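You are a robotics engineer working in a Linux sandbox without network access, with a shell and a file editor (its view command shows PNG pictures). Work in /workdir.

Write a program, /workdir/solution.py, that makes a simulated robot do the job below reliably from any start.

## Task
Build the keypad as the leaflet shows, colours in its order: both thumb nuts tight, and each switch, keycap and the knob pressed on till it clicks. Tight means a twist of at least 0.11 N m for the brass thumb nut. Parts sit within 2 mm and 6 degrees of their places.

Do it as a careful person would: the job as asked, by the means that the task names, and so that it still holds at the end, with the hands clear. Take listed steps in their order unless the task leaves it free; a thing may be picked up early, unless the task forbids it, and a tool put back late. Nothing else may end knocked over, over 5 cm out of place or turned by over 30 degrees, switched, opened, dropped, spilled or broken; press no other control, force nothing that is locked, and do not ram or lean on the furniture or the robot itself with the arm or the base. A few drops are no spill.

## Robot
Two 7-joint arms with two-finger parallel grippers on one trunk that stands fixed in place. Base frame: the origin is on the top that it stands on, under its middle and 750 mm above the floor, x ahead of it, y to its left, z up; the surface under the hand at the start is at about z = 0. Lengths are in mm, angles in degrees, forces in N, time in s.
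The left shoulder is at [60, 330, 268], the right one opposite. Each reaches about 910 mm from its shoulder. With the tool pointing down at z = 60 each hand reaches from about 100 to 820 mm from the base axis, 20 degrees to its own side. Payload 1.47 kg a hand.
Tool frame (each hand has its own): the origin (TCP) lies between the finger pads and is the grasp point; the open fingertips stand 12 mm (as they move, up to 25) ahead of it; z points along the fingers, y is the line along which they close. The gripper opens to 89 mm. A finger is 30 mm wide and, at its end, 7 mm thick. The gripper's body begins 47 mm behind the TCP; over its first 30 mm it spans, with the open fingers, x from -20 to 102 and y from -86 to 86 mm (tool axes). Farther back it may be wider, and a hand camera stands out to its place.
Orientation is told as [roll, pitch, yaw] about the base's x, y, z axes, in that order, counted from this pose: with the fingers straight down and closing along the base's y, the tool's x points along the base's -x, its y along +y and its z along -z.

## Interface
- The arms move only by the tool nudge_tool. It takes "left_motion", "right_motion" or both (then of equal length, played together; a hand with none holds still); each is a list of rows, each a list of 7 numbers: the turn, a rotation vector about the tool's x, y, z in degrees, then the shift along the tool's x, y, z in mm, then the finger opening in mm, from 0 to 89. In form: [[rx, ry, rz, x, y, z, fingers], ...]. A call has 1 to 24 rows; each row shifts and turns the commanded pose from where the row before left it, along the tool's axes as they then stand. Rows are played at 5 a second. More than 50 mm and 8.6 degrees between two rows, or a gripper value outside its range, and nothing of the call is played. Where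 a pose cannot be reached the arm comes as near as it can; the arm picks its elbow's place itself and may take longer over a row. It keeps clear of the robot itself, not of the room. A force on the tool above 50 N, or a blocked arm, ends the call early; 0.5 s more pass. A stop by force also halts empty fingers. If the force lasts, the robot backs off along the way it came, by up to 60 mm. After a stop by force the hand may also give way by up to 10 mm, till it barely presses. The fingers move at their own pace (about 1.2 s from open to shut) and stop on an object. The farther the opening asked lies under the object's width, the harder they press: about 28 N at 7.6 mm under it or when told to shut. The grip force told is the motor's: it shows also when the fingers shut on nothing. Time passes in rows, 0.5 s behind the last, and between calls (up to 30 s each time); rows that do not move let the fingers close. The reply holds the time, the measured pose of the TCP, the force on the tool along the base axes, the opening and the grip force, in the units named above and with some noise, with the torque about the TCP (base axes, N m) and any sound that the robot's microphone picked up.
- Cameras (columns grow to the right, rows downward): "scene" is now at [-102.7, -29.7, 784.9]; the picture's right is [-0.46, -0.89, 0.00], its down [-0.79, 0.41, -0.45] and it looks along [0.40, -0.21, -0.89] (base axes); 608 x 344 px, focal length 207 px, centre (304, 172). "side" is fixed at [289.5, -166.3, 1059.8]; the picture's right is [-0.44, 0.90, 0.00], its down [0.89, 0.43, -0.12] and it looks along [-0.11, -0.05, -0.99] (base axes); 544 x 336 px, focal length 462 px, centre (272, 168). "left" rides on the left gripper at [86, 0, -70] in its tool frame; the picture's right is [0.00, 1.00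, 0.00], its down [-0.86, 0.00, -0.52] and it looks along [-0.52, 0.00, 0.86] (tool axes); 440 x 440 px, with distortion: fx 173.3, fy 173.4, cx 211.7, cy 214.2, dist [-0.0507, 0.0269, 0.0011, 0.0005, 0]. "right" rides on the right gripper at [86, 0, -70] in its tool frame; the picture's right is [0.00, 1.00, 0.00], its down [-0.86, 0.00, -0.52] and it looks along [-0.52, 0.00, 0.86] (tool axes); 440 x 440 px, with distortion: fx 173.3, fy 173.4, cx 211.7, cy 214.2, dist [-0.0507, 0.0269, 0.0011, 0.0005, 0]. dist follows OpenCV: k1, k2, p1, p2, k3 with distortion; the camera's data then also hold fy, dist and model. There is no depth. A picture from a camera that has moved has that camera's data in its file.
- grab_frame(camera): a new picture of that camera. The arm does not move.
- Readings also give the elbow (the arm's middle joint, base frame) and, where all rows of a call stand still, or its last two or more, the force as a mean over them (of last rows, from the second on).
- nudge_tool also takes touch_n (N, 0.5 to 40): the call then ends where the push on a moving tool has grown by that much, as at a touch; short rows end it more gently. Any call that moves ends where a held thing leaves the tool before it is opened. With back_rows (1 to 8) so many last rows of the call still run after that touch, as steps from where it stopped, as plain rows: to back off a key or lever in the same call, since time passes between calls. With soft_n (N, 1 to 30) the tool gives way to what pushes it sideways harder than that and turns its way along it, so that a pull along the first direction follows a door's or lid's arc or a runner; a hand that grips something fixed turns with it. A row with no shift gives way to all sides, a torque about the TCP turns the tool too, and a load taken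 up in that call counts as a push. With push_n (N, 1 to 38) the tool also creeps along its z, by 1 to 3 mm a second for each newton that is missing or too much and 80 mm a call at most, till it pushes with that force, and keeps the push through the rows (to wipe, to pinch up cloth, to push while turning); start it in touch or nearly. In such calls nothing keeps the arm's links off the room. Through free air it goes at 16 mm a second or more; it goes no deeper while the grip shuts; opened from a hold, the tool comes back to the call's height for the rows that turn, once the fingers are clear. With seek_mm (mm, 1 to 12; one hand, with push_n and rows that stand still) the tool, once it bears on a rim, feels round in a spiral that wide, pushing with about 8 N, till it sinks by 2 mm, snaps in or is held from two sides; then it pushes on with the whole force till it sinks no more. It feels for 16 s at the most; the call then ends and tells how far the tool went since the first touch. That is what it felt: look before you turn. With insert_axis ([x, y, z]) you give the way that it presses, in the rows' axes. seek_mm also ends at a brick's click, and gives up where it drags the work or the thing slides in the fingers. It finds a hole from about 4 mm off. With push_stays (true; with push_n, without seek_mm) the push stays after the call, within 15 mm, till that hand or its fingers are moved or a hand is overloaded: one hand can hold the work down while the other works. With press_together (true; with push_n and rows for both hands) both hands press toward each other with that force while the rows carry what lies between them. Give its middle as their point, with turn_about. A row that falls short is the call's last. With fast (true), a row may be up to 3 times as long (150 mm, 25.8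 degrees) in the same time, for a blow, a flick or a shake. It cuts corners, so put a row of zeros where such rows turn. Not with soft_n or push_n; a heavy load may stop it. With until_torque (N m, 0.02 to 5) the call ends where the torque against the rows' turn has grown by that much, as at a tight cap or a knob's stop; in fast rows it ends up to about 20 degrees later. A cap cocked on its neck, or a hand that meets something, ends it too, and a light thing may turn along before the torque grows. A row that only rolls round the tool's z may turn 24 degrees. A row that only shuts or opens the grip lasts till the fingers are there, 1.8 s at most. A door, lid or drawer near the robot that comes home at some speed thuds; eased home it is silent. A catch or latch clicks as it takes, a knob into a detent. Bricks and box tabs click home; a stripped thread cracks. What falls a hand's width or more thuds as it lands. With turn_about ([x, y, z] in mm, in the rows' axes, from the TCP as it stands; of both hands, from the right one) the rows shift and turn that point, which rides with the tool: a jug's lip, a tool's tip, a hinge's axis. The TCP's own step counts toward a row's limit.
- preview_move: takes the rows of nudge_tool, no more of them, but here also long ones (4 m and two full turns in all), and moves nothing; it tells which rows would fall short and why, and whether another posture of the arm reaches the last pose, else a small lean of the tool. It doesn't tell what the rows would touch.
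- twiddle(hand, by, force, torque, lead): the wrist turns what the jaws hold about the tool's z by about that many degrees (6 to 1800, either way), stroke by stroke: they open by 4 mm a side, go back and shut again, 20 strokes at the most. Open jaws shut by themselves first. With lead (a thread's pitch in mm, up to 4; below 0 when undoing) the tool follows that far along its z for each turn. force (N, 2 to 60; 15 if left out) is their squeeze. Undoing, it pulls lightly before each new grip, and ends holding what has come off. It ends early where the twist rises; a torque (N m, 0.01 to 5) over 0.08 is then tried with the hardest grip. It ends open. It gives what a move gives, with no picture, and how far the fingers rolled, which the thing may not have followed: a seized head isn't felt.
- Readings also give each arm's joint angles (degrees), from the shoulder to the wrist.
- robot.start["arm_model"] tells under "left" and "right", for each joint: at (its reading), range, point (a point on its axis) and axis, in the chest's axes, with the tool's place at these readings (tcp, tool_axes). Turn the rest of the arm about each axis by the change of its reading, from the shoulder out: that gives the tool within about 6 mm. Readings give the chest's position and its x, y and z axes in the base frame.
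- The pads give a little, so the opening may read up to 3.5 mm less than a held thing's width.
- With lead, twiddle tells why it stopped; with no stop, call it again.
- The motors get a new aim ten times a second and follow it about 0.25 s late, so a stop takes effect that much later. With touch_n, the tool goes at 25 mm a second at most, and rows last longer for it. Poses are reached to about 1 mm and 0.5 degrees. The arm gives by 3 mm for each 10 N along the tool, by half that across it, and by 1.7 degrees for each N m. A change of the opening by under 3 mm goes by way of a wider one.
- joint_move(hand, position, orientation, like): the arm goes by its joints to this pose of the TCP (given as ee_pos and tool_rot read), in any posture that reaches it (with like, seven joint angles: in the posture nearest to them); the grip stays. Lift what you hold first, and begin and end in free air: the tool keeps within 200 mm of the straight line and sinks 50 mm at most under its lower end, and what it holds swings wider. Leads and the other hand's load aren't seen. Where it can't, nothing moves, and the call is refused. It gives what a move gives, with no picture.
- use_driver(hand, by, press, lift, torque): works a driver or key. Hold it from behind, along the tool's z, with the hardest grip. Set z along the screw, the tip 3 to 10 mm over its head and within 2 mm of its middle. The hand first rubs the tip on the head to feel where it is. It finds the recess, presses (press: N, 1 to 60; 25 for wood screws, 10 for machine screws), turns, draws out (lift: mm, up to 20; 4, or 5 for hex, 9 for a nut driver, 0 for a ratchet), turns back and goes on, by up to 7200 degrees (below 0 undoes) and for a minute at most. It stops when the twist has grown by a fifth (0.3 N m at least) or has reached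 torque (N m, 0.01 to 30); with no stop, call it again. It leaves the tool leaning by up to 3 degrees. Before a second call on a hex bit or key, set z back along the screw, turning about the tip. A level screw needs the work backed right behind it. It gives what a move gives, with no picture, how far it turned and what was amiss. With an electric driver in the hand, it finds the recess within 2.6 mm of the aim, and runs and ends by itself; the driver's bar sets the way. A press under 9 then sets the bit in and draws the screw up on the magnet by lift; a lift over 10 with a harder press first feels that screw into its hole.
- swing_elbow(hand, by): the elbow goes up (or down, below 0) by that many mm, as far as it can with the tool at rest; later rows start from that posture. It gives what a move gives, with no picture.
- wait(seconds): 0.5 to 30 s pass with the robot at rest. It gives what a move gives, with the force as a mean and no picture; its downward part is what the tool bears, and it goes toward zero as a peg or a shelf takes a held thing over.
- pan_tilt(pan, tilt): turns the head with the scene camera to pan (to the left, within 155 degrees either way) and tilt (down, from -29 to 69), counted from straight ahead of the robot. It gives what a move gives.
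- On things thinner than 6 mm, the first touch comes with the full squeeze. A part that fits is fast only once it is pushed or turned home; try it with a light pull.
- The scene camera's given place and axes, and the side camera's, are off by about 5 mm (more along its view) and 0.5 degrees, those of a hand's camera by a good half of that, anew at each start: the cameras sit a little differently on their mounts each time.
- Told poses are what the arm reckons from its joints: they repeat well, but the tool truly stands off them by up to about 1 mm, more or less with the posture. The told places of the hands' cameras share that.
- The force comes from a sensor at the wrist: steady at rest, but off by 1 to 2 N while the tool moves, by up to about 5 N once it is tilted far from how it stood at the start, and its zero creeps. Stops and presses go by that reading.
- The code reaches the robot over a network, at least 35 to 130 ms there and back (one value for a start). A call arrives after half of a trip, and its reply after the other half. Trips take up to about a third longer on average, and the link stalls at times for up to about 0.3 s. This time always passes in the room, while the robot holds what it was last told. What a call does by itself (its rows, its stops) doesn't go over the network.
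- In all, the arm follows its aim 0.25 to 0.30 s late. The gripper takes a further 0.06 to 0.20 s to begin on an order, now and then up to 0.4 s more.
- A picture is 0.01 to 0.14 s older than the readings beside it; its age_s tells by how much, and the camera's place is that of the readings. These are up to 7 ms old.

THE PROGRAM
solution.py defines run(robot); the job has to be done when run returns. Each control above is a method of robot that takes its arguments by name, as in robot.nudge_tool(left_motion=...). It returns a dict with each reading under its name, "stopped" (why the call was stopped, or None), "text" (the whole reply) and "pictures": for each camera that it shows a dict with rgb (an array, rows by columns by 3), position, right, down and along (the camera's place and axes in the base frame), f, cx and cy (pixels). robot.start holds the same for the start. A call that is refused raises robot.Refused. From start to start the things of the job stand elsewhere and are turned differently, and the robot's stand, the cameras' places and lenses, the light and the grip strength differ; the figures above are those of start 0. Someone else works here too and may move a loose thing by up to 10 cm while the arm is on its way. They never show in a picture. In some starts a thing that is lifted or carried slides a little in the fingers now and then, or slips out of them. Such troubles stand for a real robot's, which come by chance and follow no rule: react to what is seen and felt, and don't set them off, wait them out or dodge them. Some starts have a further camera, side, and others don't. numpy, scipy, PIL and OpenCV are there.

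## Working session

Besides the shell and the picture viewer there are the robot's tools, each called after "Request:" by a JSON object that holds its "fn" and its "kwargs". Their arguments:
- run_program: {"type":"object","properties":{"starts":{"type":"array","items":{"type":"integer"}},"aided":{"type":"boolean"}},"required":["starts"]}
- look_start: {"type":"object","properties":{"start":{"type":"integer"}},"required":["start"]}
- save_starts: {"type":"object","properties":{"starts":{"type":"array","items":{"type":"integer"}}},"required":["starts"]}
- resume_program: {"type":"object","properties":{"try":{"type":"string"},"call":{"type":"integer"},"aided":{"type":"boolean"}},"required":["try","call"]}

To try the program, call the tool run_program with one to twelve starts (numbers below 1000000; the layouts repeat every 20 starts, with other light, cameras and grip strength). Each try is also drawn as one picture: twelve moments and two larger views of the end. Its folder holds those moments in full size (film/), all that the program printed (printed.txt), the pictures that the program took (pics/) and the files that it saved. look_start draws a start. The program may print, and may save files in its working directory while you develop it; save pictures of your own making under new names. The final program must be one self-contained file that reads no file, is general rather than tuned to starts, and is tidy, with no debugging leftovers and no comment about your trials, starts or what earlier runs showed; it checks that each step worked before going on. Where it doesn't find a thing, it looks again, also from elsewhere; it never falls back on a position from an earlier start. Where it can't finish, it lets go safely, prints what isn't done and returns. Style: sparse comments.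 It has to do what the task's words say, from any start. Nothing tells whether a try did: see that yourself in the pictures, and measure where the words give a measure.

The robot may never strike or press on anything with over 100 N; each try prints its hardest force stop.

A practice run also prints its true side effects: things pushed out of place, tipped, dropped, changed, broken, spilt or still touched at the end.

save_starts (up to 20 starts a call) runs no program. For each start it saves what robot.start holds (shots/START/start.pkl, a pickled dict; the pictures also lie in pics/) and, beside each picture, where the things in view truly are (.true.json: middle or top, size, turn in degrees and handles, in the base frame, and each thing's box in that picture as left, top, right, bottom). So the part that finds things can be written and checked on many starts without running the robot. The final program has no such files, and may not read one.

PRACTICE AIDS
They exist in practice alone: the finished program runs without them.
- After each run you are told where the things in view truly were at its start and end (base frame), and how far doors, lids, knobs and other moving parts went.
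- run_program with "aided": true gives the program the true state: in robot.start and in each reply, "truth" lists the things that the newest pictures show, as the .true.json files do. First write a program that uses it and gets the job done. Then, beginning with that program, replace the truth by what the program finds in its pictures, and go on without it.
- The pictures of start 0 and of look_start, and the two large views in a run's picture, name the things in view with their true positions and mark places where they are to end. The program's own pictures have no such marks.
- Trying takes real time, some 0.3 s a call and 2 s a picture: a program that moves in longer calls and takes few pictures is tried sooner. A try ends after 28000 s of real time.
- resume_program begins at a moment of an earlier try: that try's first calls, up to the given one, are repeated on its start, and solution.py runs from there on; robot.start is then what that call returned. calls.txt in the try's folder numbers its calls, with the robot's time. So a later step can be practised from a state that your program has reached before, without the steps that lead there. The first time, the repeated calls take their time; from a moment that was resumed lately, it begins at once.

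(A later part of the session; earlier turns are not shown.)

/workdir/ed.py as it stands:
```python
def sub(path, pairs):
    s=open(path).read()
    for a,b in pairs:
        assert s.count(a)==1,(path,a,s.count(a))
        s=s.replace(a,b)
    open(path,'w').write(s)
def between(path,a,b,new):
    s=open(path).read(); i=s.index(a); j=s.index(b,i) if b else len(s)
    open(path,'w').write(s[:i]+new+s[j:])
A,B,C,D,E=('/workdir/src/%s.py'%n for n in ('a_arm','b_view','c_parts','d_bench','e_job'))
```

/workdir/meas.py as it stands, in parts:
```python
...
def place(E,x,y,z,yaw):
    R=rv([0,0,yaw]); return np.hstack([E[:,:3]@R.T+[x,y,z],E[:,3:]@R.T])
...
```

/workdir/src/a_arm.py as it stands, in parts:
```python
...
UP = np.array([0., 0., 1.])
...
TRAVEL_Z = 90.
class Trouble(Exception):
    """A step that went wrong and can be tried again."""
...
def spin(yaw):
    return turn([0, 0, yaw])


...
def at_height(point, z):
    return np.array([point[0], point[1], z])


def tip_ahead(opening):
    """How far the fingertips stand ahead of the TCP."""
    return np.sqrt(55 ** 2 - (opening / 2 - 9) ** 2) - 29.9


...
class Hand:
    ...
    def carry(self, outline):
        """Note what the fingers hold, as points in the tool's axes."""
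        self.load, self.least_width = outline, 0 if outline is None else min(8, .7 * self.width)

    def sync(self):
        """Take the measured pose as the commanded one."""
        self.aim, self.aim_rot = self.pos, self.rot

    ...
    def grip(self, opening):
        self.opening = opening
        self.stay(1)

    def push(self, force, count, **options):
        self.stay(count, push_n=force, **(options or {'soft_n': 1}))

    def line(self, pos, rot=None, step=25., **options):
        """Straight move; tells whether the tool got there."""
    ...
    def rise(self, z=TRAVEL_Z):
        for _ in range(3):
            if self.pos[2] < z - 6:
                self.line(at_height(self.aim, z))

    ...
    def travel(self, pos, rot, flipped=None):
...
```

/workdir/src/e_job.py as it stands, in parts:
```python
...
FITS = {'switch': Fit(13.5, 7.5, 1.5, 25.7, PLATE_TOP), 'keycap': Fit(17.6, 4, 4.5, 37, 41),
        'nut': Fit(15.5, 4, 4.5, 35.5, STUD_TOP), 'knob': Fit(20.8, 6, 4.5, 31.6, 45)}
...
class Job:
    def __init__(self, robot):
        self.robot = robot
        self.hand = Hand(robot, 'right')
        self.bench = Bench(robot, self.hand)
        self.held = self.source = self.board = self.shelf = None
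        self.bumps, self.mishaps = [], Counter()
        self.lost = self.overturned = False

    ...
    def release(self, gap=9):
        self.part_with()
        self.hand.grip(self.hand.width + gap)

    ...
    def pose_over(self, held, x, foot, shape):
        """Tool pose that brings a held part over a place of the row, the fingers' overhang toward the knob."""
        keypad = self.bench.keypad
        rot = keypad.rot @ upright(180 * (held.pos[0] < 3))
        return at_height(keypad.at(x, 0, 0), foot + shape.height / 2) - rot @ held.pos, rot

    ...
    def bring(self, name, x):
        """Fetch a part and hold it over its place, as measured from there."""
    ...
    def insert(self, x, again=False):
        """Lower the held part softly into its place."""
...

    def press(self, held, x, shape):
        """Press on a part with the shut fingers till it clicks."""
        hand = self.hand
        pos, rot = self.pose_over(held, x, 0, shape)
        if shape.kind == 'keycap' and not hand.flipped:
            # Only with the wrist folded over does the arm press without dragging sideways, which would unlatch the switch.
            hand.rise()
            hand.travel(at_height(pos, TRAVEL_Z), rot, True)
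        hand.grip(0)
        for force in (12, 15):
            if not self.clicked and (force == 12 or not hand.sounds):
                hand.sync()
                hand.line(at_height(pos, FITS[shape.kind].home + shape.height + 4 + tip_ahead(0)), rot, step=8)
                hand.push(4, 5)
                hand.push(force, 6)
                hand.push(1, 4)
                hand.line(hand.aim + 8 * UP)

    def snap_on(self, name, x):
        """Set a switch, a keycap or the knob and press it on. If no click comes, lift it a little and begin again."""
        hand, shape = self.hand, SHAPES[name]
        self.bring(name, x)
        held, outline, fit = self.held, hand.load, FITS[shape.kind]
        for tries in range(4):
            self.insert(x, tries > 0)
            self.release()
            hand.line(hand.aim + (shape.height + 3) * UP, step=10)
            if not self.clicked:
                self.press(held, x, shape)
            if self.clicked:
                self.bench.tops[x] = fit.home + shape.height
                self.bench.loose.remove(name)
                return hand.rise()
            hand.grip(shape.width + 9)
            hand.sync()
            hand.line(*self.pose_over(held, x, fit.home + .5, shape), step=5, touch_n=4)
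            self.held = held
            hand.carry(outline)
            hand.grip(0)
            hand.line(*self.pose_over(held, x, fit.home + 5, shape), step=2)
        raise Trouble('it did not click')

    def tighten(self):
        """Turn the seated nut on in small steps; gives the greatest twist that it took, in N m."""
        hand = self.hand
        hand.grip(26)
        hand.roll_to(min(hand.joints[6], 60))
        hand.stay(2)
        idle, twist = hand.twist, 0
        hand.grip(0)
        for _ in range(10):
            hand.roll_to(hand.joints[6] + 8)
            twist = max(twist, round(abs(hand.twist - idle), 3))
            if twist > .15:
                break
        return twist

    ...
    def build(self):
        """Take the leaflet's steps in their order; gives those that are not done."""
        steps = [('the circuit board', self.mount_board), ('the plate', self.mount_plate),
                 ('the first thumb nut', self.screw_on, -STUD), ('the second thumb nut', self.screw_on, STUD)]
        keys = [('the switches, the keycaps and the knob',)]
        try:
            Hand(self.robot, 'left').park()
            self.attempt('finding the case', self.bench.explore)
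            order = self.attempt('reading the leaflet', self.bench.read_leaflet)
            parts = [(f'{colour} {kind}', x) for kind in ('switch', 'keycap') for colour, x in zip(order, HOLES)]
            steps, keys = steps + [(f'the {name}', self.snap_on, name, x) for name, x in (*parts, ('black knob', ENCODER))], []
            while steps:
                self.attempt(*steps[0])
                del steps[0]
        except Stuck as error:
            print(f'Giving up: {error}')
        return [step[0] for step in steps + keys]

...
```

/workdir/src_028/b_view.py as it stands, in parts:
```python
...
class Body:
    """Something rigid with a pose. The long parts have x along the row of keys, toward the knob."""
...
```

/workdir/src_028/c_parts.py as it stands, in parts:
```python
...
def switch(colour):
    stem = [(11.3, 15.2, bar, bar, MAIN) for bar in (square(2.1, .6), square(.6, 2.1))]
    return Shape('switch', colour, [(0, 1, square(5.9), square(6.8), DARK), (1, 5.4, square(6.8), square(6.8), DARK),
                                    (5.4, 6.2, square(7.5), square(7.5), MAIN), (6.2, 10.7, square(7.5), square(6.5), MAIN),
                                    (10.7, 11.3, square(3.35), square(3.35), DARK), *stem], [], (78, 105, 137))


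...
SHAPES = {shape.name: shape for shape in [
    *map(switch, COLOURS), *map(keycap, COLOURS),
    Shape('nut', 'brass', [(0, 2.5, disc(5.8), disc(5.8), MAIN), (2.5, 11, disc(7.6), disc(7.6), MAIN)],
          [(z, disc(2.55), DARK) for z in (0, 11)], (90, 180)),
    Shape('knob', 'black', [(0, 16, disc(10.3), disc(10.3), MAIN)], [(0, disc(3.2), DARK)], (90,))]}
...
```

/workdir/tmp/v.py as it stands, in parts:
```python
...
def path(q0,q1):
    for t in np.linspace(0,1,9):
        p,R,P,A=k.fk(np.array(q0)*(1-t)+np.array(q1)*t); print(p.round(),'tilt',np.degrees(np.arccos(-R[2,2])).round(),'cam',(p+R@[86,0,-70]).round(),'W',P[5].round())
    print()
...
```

```bash
cd /workdir && cat > /tmp/e3.py <<'E'
import sys; sys.path.insert(0,'/workdir')
from ed import *
between(E,"    def press(self, held, x, shape):","    def tighten(self):",'''    def press(self, held, x, shape):
        """Press on a part with the shut fingers till it clicks."""
        hand = self.hand
        pos, rot = self.pose_over(held, x, 0, shape)
        if shape.kind == 'keycap' and not hand.flipped:
            # Only with the wrist folded over does the arm press without dragging sideways, which would unlatch the switch.
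            hand.rise()
            hand.travel(at_height(pos, TRAVEL_Z), rot, True)
        hand.grip(0)
        for force in (12, 15):
            if not self.clicked and (force == 12 or not hand.sounds):
                hand.sync()
                hand.line(at_height(pos, FITS[shape.kind].home + shape.height + 4 + tip_ahead(0)), rot, step=8)
                hand.push(4, 5)
                hand.push(force, 6)
                hand.push(1, 4)
                hand.line(hand.aim + 8 * UP)

    def close_on(self, held, x, shape):
        """Grip a part again that sits in its place."""
        hand = self.hand
        hand.grip(shape.width + 9)
        hand.sync()
        hand.line(*self.pose_over(held, x, FITS[shape.kind].home + .5, shape), step=5, touch_n=4)
        hand.grip(0)

    def twist_off(self, held, x, shape):
        """An unlatched switch does not latch again under a latched keycap, so the keycap is freed by a twist."""
        hand, heard = self.hand, len(self.hand.sounds)
        held = Body([np.copysign(10, held.pos[0]), 0, held.pos[2] + .5], held.rot)
        self.close_on(held, x, shape)
        pos, rot, lever = hand.aim, hand.aim_rot, hand.aim_rot @ held.pos
        for angle in (6, 13, -6, -13, 0):
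            if angle == 0 or len(hand.sounds) == heard:
                hand.line(pos + lever - spin(angle) @ lever, spin(angle) @ rot)
        hand.grip(shape.width + 9)
        hand.line(hand.aim + (shape.height + 3) * UP, step=10)

    def snap_on(self, name, x):
        """Set a switch, a keycap or the knob and press it on. If no click comes, lift it a little and begin again."""
        hand, shape = self.hand, SHAPES[name]
        self.bring(name, x)
        held, outline, fit = self.held, hand.load, FITS[shape.kind]
        for tries in range(4):
            try:
                self.insert(x, tries > 0)
            except Slipped:
                if not self.clicked:
                    raise
                hand.sync()
            self.release(max(9, fit.width + 9 - hand.width))
            hand.line(hand.aim + (shape.height + 3) * UP, step=10)
            if not self.clicked:
                self.press(held, x, shape)
            unlatched = shape.kind == 'keycap' and 'pop' in hand.sounds
            if unlatched and not self.clicked:
                self.twist_off(held, x, shape)
                self.press(held, x, shape)
            if self.clicked or unlatched and tries == 3:
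                self.unlatched += [f'the click of the {name} or its switch'] * (not self.clicked)
                self.bench.tops[x] = fit.home + shape.height
                self.bench.loose.remove(name)
                return hand.rise()
            self.close_on(held, x, shape)
            self.held = held
            hand.carry(outline)
            hand.line(*self.pose_over(held, x, fit.home + 5, shape), step=2)
        raise Trouble('it did not click')

''')
sub(E,[("        self.bumps, self.mishaps = [], Counter()\n","        self.bumps, self.unlatched, self.mishaps = [], [], Counter()\n"),
("        return [step[0] for step in steps + keys]","        return self.unlatched + [step[0] for step in steps + keys]")])
E
python3 /tmp/e3.py; grep -n "def between" -A6 ed.py; sed -n '/def press/,/def tighten/p' src/e_job.py | grep -c "def "; sed -n '/^class Body/,/^def /p' src/b_view.py | head -14; python3 fake.py 3 16 2>&1 | cut -c1-250 | tail -4; ./lg1.sh 31 64 263 300 '^$' 60 | cut -d' ' -f4 | uniq | tr '\n' ' '
```

```text
7:def between(path,a,b,new):
8-    s=open(path).read(); i=s.index(a); j=s.index(b,i) if b else len(s)
9-    open(path,'w').write(s[:i]+new+s[j:])
10-A,B,C,D,E=('/workdir/src/%s.py'%n for n in ('a_arm','b_view','c_parts','d_bench','e_job'))
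5
class Body:
    """Something rigid with a pose. The long parts have x along the row of keys, toward the knob."""

    def __init__(self, pos, rot, edges=None, tint=None):
        self.pos, self.rot, self.edges, self.tint = np.array(pos, float), rot, edges, tint
        self.match, self.plain_reach = 0., 2.

    def at(self, *local):
        return self.pos + self.rot @ local

    def covers(self, points, length, width):
        return np.all(abs((points - self.pos) @ spin(self.yaw))[..., :2] < [length / 2, width / 2], -1)

    @property
3 441 [] ['fold', 'shift blue switch', 'fold', 'fold'] []
16 436 [] ['fold', 'shift yellow keycap'] []
nudge_tool drag 1 gripped roll pitch lifted 6 15 1 side twist nudge_tool twist 
```

```bash
cd /workdir && ls && wc -l src/*.py && cat exp/r7.py && cat mk.sh
```

```text
__pycache__
build.sh
ed.py
exp
fake.py
kin.py
lg.sh
lg1.sh
meas.py
mk.sh
mkcases.py
mkcases2.py
mkcases3.py
pics
runs
shots
solution.py
src
src_0223
src_024
src_025
src_026
src_027
src_028
start0
t1.py
t10.py
t11.py
t12.py
t13.py
t14.py
t15.py
t16.py
t17.py
t18.py
t19.py
t2.py
t20.py
t21.py
t22.py
t23.py
t24.py
t25.py
t26.py
t27.py
t28.py
t29.py
t3.py
t30.py
t31.py
t32.py
t33.py
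t34.py
t35.py
t36.py
t37.py
t38.py
t39.py
t4.py
t40.py
t41.py
t42.py
t43.py
t44.py
t45.py
t46.py
t47.py
t48.py
t5.py
t6.py
t7.py
t8.py
t9.py
tmp
tools.py
tr.sh
vt.py
  341 src/a_arm.py
  263 src/b_view.py
  333 src/c_parts.py
  316 src/d_bench.py
  555 src/e_job.py
    7 src/f_run.py
 1815 total

def run(robot):
    R, job = spy_on(robot); R.cap = 1800
    def go():
        undone = job.build()
        say_print('undone', undone[:1], len(undone))
        job.withdraw()
    guarded(R, go)
#!/bin/bash
./build.sh src/a_arm.py src/b_view.py src/c_parts.py src/d_bench.py src/e_job.py exp/dbg.py "$@"
```

```bash
cd /workdir && cat src/a_arm.py
```

```text
"""Builds the keypad with the right hand and its camera. Lengths in mm, angles in degrees."""
from collections import Counter, namedtuple
from contextlib import suppress
from itertools import permutations, product

import cv2
import numpy as np
from scipy.ndimage import median_filter
from scipy.optimize import least_squares
from scipy.spatial.transform import Rotation

UP = np.array([0., 0., 1.])
TOOL_DOWN = np.diag([-1., 1., -1.])
TRAVEL_Z = 90.


class Trouble(Exception):
    """A step that went wrong and can be tried again."""


class Slipped(Exception):
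    """What was held has left the fingers, or all but."""


class Stuck(Exception):
    """A step that cannot be done."""


def turn(vector):
    return cv2.Rodrigues(np.radians(np.array(vector, float)))[0]


def turn_of(matrix):
    return Rotation.from_matrix(matrix).as_rotvec(degrees=True)


def spin(yaw):
    return turn([0, 0, yaw])


def upright(yaw):
    return spin(yaw) @ TOOL_DOWN


def heading(vector):
    return np.degrees(np.arctan2(vector[1], vector[0]))


def tilt_of(vector):
    return np.degrees(np.arccos(np.clip(vector[2], -1, 1)))


def wrap(angle, period=360):
    return (angle + period / 2) % period - period / 2


def norm(vector):
    return np.linalg.norm(vector, axis=-1)


def at_height(point, z):
    return np.array([point[0], point[1], z])


def tip_ahead(opening):
    """How far the fingertips stand ahead of the TCP."""
    return np.sqrt(55 ** 2 - (opening / 2 - 9) ** 2) - 29.9


# ---------------------------------------------------------------- the arm

class Chain:
    """Kinematics of one arm, to choose postures and to foresee joint moves."""

    def __init__(self, model, origin, axes):
        self.axes = np.array(model['axis']) @ axes
        self.axes /= norm(self.axes)[:, None]
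        self.points = np.array(model['point']) @ axes + origin
        self.tcp = np.array(model['tcp']) @ axes + origin
        self.tool = (np.array(model['tool_axes']) @ axes).T
        self.rest = np.array(model['at'])
        self.low, self.high = np.array(model['range']).T
        self.shoulder = self.points[0]

    def forward(self, joints):
        rot, shift, points, axes = np.eye(3), np.zeros(3), [], []
        for axis, point, angle in zip(self.axes, self.points, joints - self.rest):
            points.append(rot @ point + shift)
            axes.append(rot @ axis)
            rot = rot @ turn(axis * angle)
            shift = points[-1] - rot @ point
        return rot @ self.tcp + shift, rot @ self.tool, np.array(points), np.array(axes)

    def solve(self, pos, rot, like):
        low, high = self.low + 5, self.high - 5
        stiff = np.array([.3, .03, .3, .03, .6, .03, .003]) ** 2
        joints = np.clip(like, low, high)
        for i in range(40):
            tcp, tool, points, axes = self.forward(joints)
            miss = np.r_[pos - tcp, 3.5 * turn_of(rot @ tool.T)]
            if i > 15 and norm(miss) < .5:
                return joints
            jac = np.vstack([np.radians(np.cross(axes, tcp - points).T), 3.5 * axes.T])
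            pull = stiff * (i < 15)
            free = np.ones(7, bool)
            for _ in range(2):
                part = jac * free
                step = np.linalg.solve(part.T @ part + np.diag(pull + .01), part.T @ miss + free * pull * (like - joints))
                free &= ~((joints <= low) & (step < 0) | (joints >= high) & (step > 0))
            joints = np.clip(joints + step * min(1, 25 / (abs(step).max() + 1e-9)), low, high)
        return None

    def needs_flip(self, pos, rot):
        """Close to the shoulder the tool only points down with the wrist folded over."""
        return norm((pos - 247 * rot[:, 2] - self.shoulder)[:2]) < 226

    def posture(self, pos, rot, flipped):
        """Joint angles for a pose and how strained they are; None where it is out of reach."""
        wrist = (pos - 247 * rot[:, 2] - self.shoulder)[:2]
        bearing = heading(wrist)
        roll = wrap(bearing + 90 - heading(rot[:, 1]) + (30 if flipped else 180))
        like = np.array([bearing, -15, 0, 145, 155 * flipped, 40 - 80 * flipped, np.clip(roll, -150, 150)])
        if flipped and bearing > -50 and norm(wrist) > 185:
            like[:3] += [-55, 27, 55]  # with the elbow out, the shoulder does not spin round as the hand goes down
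        joints = self.solve(pos, rot, like)
        if joints is None or (joints[4] > 90) != flipped:
            return None, np.inf
        room = np.minimum(joints - self.low, self.high - joints)
        return joints, np.maximum(0, [30, 20, 20, 8, 15, 20, 35] - room).sum() + .2 * abs(joints[4] - like[4])


class Hand:
    WRIST = np.array([[102, y, z] for y in (-30, 30) for z in (-50, -90)]
                     + [[x, y, z] for x, y in ((45, 0), (-45, 0), (0, 55), (0, -55)) for z in (-85, -250)], float)

    def __init__(self, robot, side):
        start = robot.start
        self.robot, self.side = robot, side
        self.chain = Chain(start['arm_model'][side], np.array(start['chest position']), np.array(start['chest axes']))
        self.wall, self.free_to = None, 0
        self.carry(None)
        self.sounds, self.refused = [], []
        self.read(start)
        self.sync()
        self.opening = min(self.width, 89.)

    def read(self, reply):
        key = self.side + '_'
        self.pos = np.array(reply[key + 'ee_pos'], float)
        self.rot = Rotation.from_euler('xyz', reply[key + 'tool_rot'], degrees=True).as_matrix() @ TOOL_DOWN
        self.twist = reply[key + 'torque'][2]
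        self.width = reply[key + 'gripper_width']
        self.joints = np.array(reply[key + 'joint angles'], float)
        self.stopped = reply.get('stopped') or ''
        for line in reply['text'].split('\n'):
            if line.startswith('heard:'):
                self.sounds += line[6:].replace(',', ' ').split()
        if self.least_width and (self.width < self.least_width or 'left the tool' in self.stopped):
            self.least_width = 0
            raise Slipped('it slipped in the fingers')

    def carry(self, outline):
        """Note what the fingers hold, as points in the tool's axes."""
        self.load, self.least_width = outline, 0 if outline is None else min(8, .7 * self.width)

    def sync(self):
        """Take the measured pose as the commanded one."""
        self.aim, self.aim_rot = self.pos, self.rot

    @property
    def flipped(self):
        return bool(abs(self.joints[4]) > 90)

    def follow(self, poses, **options):
        """One call through the poses; each row makes up for the rounding of those before it."""
        rows, aim, aim_rot = [], self.aim, self.aim_rot
        for pos, rot in poses:
            step = np.round(np.r_[turn_of(aim_rot.T @ rot), (pos - aim) @ aim_rot], 1)
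            aim, aim_rot = aim + aim_rot @ step[3:], aim_rot @ turn(step[:3])
            rows.append([float(value) for value in (*step, self.opening)])
        self.read(self.robot.nudge_tool(**{self.side + '_motion': rows}, **options))
        self.aim, self.aim_rot = aim, aim_rot
        if self.stopped or 'push_n' in options or norm(aim - self.pos) > 6:
            self.sync()

    def stay(self, count, **options):
        self.follow([(self.aim, self.aim_rot)] * count, **options)

    def grip(self, opening):
        self.opening = opening
        self.stay(1)

    def push(self, force, count, **options):
        self.stay(count, push_n=force, **(options or {'soft_n': 1}))

    def line(self, pos, rot=None, step=25., **options):
        """Straight move; tells whether the tool got there."""
        shift, twist = pos - self.aim, np.zeros(3) if rot is None else turn_of(self.aim_rot.T @ rot)
        count = int(max(norm(shift) / step, norm(twist) / 8)) + 1
        poses = [(self.aim + share * shift, self.aim_rot @ turn(share * twist)) for share in np.arange(1, count + 1) / count]
        for i in range(0, count, 24):
            self.follow(poses[i:i + 24], **options)
            if self.stopped or norm(self.pos - poses[i:i + 24][-1][0]) > 6:
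                return False
        return norm(self.pos - pos) < 3

    def roll_to(self, angle, **options):
        """Turn the last joint to an angle; gives the size of that turn."""
        by = angle - self.joints[6]
        self.follow([(self.aim, self.aim_rot @ spin(part)) for part in np.linspace(0, by, int(abs(by) / 23.8) + 2)[1:]], **options)
        return by

    def rise(self, z=TRAVEL_Z):
        for _ in range(3):
            if self.pos[2] < z - 6:
                self.line(at_height(self.aim, z))

    def hull(self, pos, rot, opening=None):
        """Outer points of the hand's body, and of its fingertips with what they hold."""
        opening = self.opening if opening is None else opening
        signs, tip = np.array(list(product((-1, 1), (-1, 1), (1,)))), tip_ahead(opening)
        body = np.vstack([self.WRIST, signs * [16, 41 + opening / 2, tip - 59]])
        body = ((body + body[:, None]) / 2)[np.triu_indices(len(body))]
        tips = np.vstack([signs * [15, 7 + opening / 2, tip], *([] if self.load is None else [self.load])])
        return pos + body @ rot.T, pos + tips @ rot.T

    def room(self, pos, rot, opening=None):
        """Least distance of the hand and its load from the leaflet, the robot's stands and things on the table."""
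        body, tips = self.hull(pos, rot, opening)
        x, y, _ = np.vstack(self.hull(pos, rot, 89)).T  # the robot guards its shoulders as if the fingers were open
        gaps = [body[:, 2] - 26, np.hypot(x - self.chain.shoulder[0], abs(y) - abs(self.chain.shoulder[1])) - 64]
        x, y, z = np.vstack([body, tips]).T
        gaps.append(np.hypot(x, y) - np.where(abs(z - 92) < 30, 74, 52))
        if self.wall is not None:
            beside = np.minimum(y - self.wall[1], np.maximum(z - 45, self.free_to - x))
            gaps.append(np.max([.866 * (self.wall[0] - x) + .5 * z, z - 235, beside], 0))
        return min(gap.min() for gap in gaps)

    def lowest(self, pos, rot):
        return np.vstack(self.hull(pos, rot))[:, 2].min()

    def strain(self, pos, rot, flipped, opening=None):
        """Cost of standing at a pose; infinite where the hand can't be."""
        room = self.room(pos, rot, opening)
        to_other_arm = norm((pos - self.chain.shoulder * [1, -1, 1])[:2])
        if room < 1 or pos[0] < 30 or to_other_arm < (245 if flipped else 175) or self.chain.needs_flip(pos, rot) and not flipped:
            return np.inf
        joints, strain = self.chain.posture(pos, rot, flipped)
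        strain += 150 * sum(norm(pos - place) < 20 and norm(rot - way).max() < .08 for place, way in self.refused)
        return strain if joints is None else strain + 2 * max(0, 15 - room) + .03 * abs(joints - self.joints).max()

    def choose(self, options):
        """The cheapest of (cost, poses, opening, result), and the wrist posture that serves all its poses."""
        least, choice = np.inf, None
        for cost, poses, opening, result in sorted(options, key=lambda option: option[0]):
            for flipped in (False, True) if self.load is None else (self.flipped,):
                total = cost + 40 * (flipped != self.flipped)
                for pos, rot in poses:
                    if total < least:
                        total += self.strain(pos, rot, flipped, opening)
                if total < least:
                    least, choice = total, (result, flipped)
        if choice is None:
            raise Trouble('the arm cannot get there')
        return choice

    def swing(self, pos, rot, joints):
        angles = Rotation.from_matrix(rot @ TOOL_DOWN).as_euler('xyz', degrees=True)
        self.read(self.robot.joint_move(hand=self.side, position=[float(v) for v in pos],
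                                        orientation=[float(v) for v in angles], like=[float(v) for v in joints]))
        self.aim, self.aim_rot = np.array(pos, float), rot
        if self.stopped or norm(self.pos - pos) > 6:
            self.sync()
        if norm(self.pos - pos) > 6:
            raise Trouble('the arm was stopped on its way')

    def is_clear(self, path):
        rooms, lows = np.array([(self.room(*pose), self.lowest(*pose)) for pose in path]).T
        return rooms.min() > min(15, rooms[0] - 2, rooms[-1] - 2) and lows.min() > min(60, lows[0] - 3, lows[-1] - 3)

    def glide(self, pos, rot):
        """Straight move, if the present posture can follow it with room to spare; tells whether the tool got there."""
        shift, twist, joints = pos - self.pos, turn_of(self.rot.T @ rot), self.joints
        shares = np.linspace(0, 1, int(max(norm(shift) / 20, norm(twist) / 10)) + 3)
        path = [(self.pos + share * shift, self.rot @ turn(share * twist)) for share in shares]
        for pose in path[1:]:
            before, joints = joints, self.chain.solve(*pose, joints)
            if joints is None or abs(joints - before).max() > 35 or (abs(joints[4]) > 90) != self.flipped:
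                return False
        return self.is_clear(path) and self.line(pos, rot) and norm(turn_of(self.rot.T @ rot)) < 2

    def hop(self, pos, rot, depth=0):
        """Move in the present posture: by the joints, else straight, else by way of a place with more room."""
        joints, _ = self.chain.posture(pos, rot, self.flipped)
        if joints is None:
            raise Trouble('a place is out of reach')
        path = [self.chain.forward(self.joints + (joints - self.joints) * t)[:2] for t in np.linspace(0, 1, 13)]
        if self.is_clear(path):
            with suppress(self.robot.Refused):
                return self.swing(pos, rot, joints)
        if self.glide(pos, rot):
            return None
        middle, way = (self.pos + pos) / 2, path[6][1]
        for lift, out in product((10, 50, 110, 180), (0, 25, -25, 50, -50, 100)):
            via = middle + [out, 0, lift]
            if depth < 3 and self.room(via, way) > 22 and self.strain(via, way, self.flipped) < np.inf:
                self.hop(via, way, depth + 1)
                return self.hop(pos, rot, depth + 1)
        raise Trouble('no free way for the arm')

    def travel(self, pos, rot, flipped=None):
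        pos = np.array(pos, float)
        flipped = self.flipped if flipped is None else flipped
        for lift in (0, 80, 120):
            try:
                self.rise(self.pos[2] + lift)
                if flipped != self.flipped:
                    self.fold(flipped)
                return self.hop(pos, rot)
            except Trouble as error:
                failure = error
        self.refused.append((pos, rot))
        raise failure

    def fold(self, flipped):
        """Change the wrist's posture high above the work, where its wide swing is harmless."""
        for reach, z in ((215, 310), (250, 340), (290, 380)):
            pos, rot = at_height(self.chain.shoulder, z) + [reach, 0, 0], upright(90)
            joints, _ = self.chain.posture(pos, rot, flipped)
            with suppress(self.robot.Refused):
                self.hop(pos, rot)
                return self.swing(pos, rot, joints)
        raise Trouble('the wrist would not change its posture')

    def park(self):
        """Draw an idle arm in and swing it to its own side."""
        self.rise(380)
        start = heading(self.aim - self.chain.shoulder)
        rot = spin(-start) @ self.aim_rot
        for bearing in np.linspace(start, np.copysign(50, self.chain.shoulder[1]), 3):
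            self.line(at_height(self.chain.shoulder, 380) + spin(bearing) @ [300, 0, 0], spin(bearing) @ rot, step=45)
```

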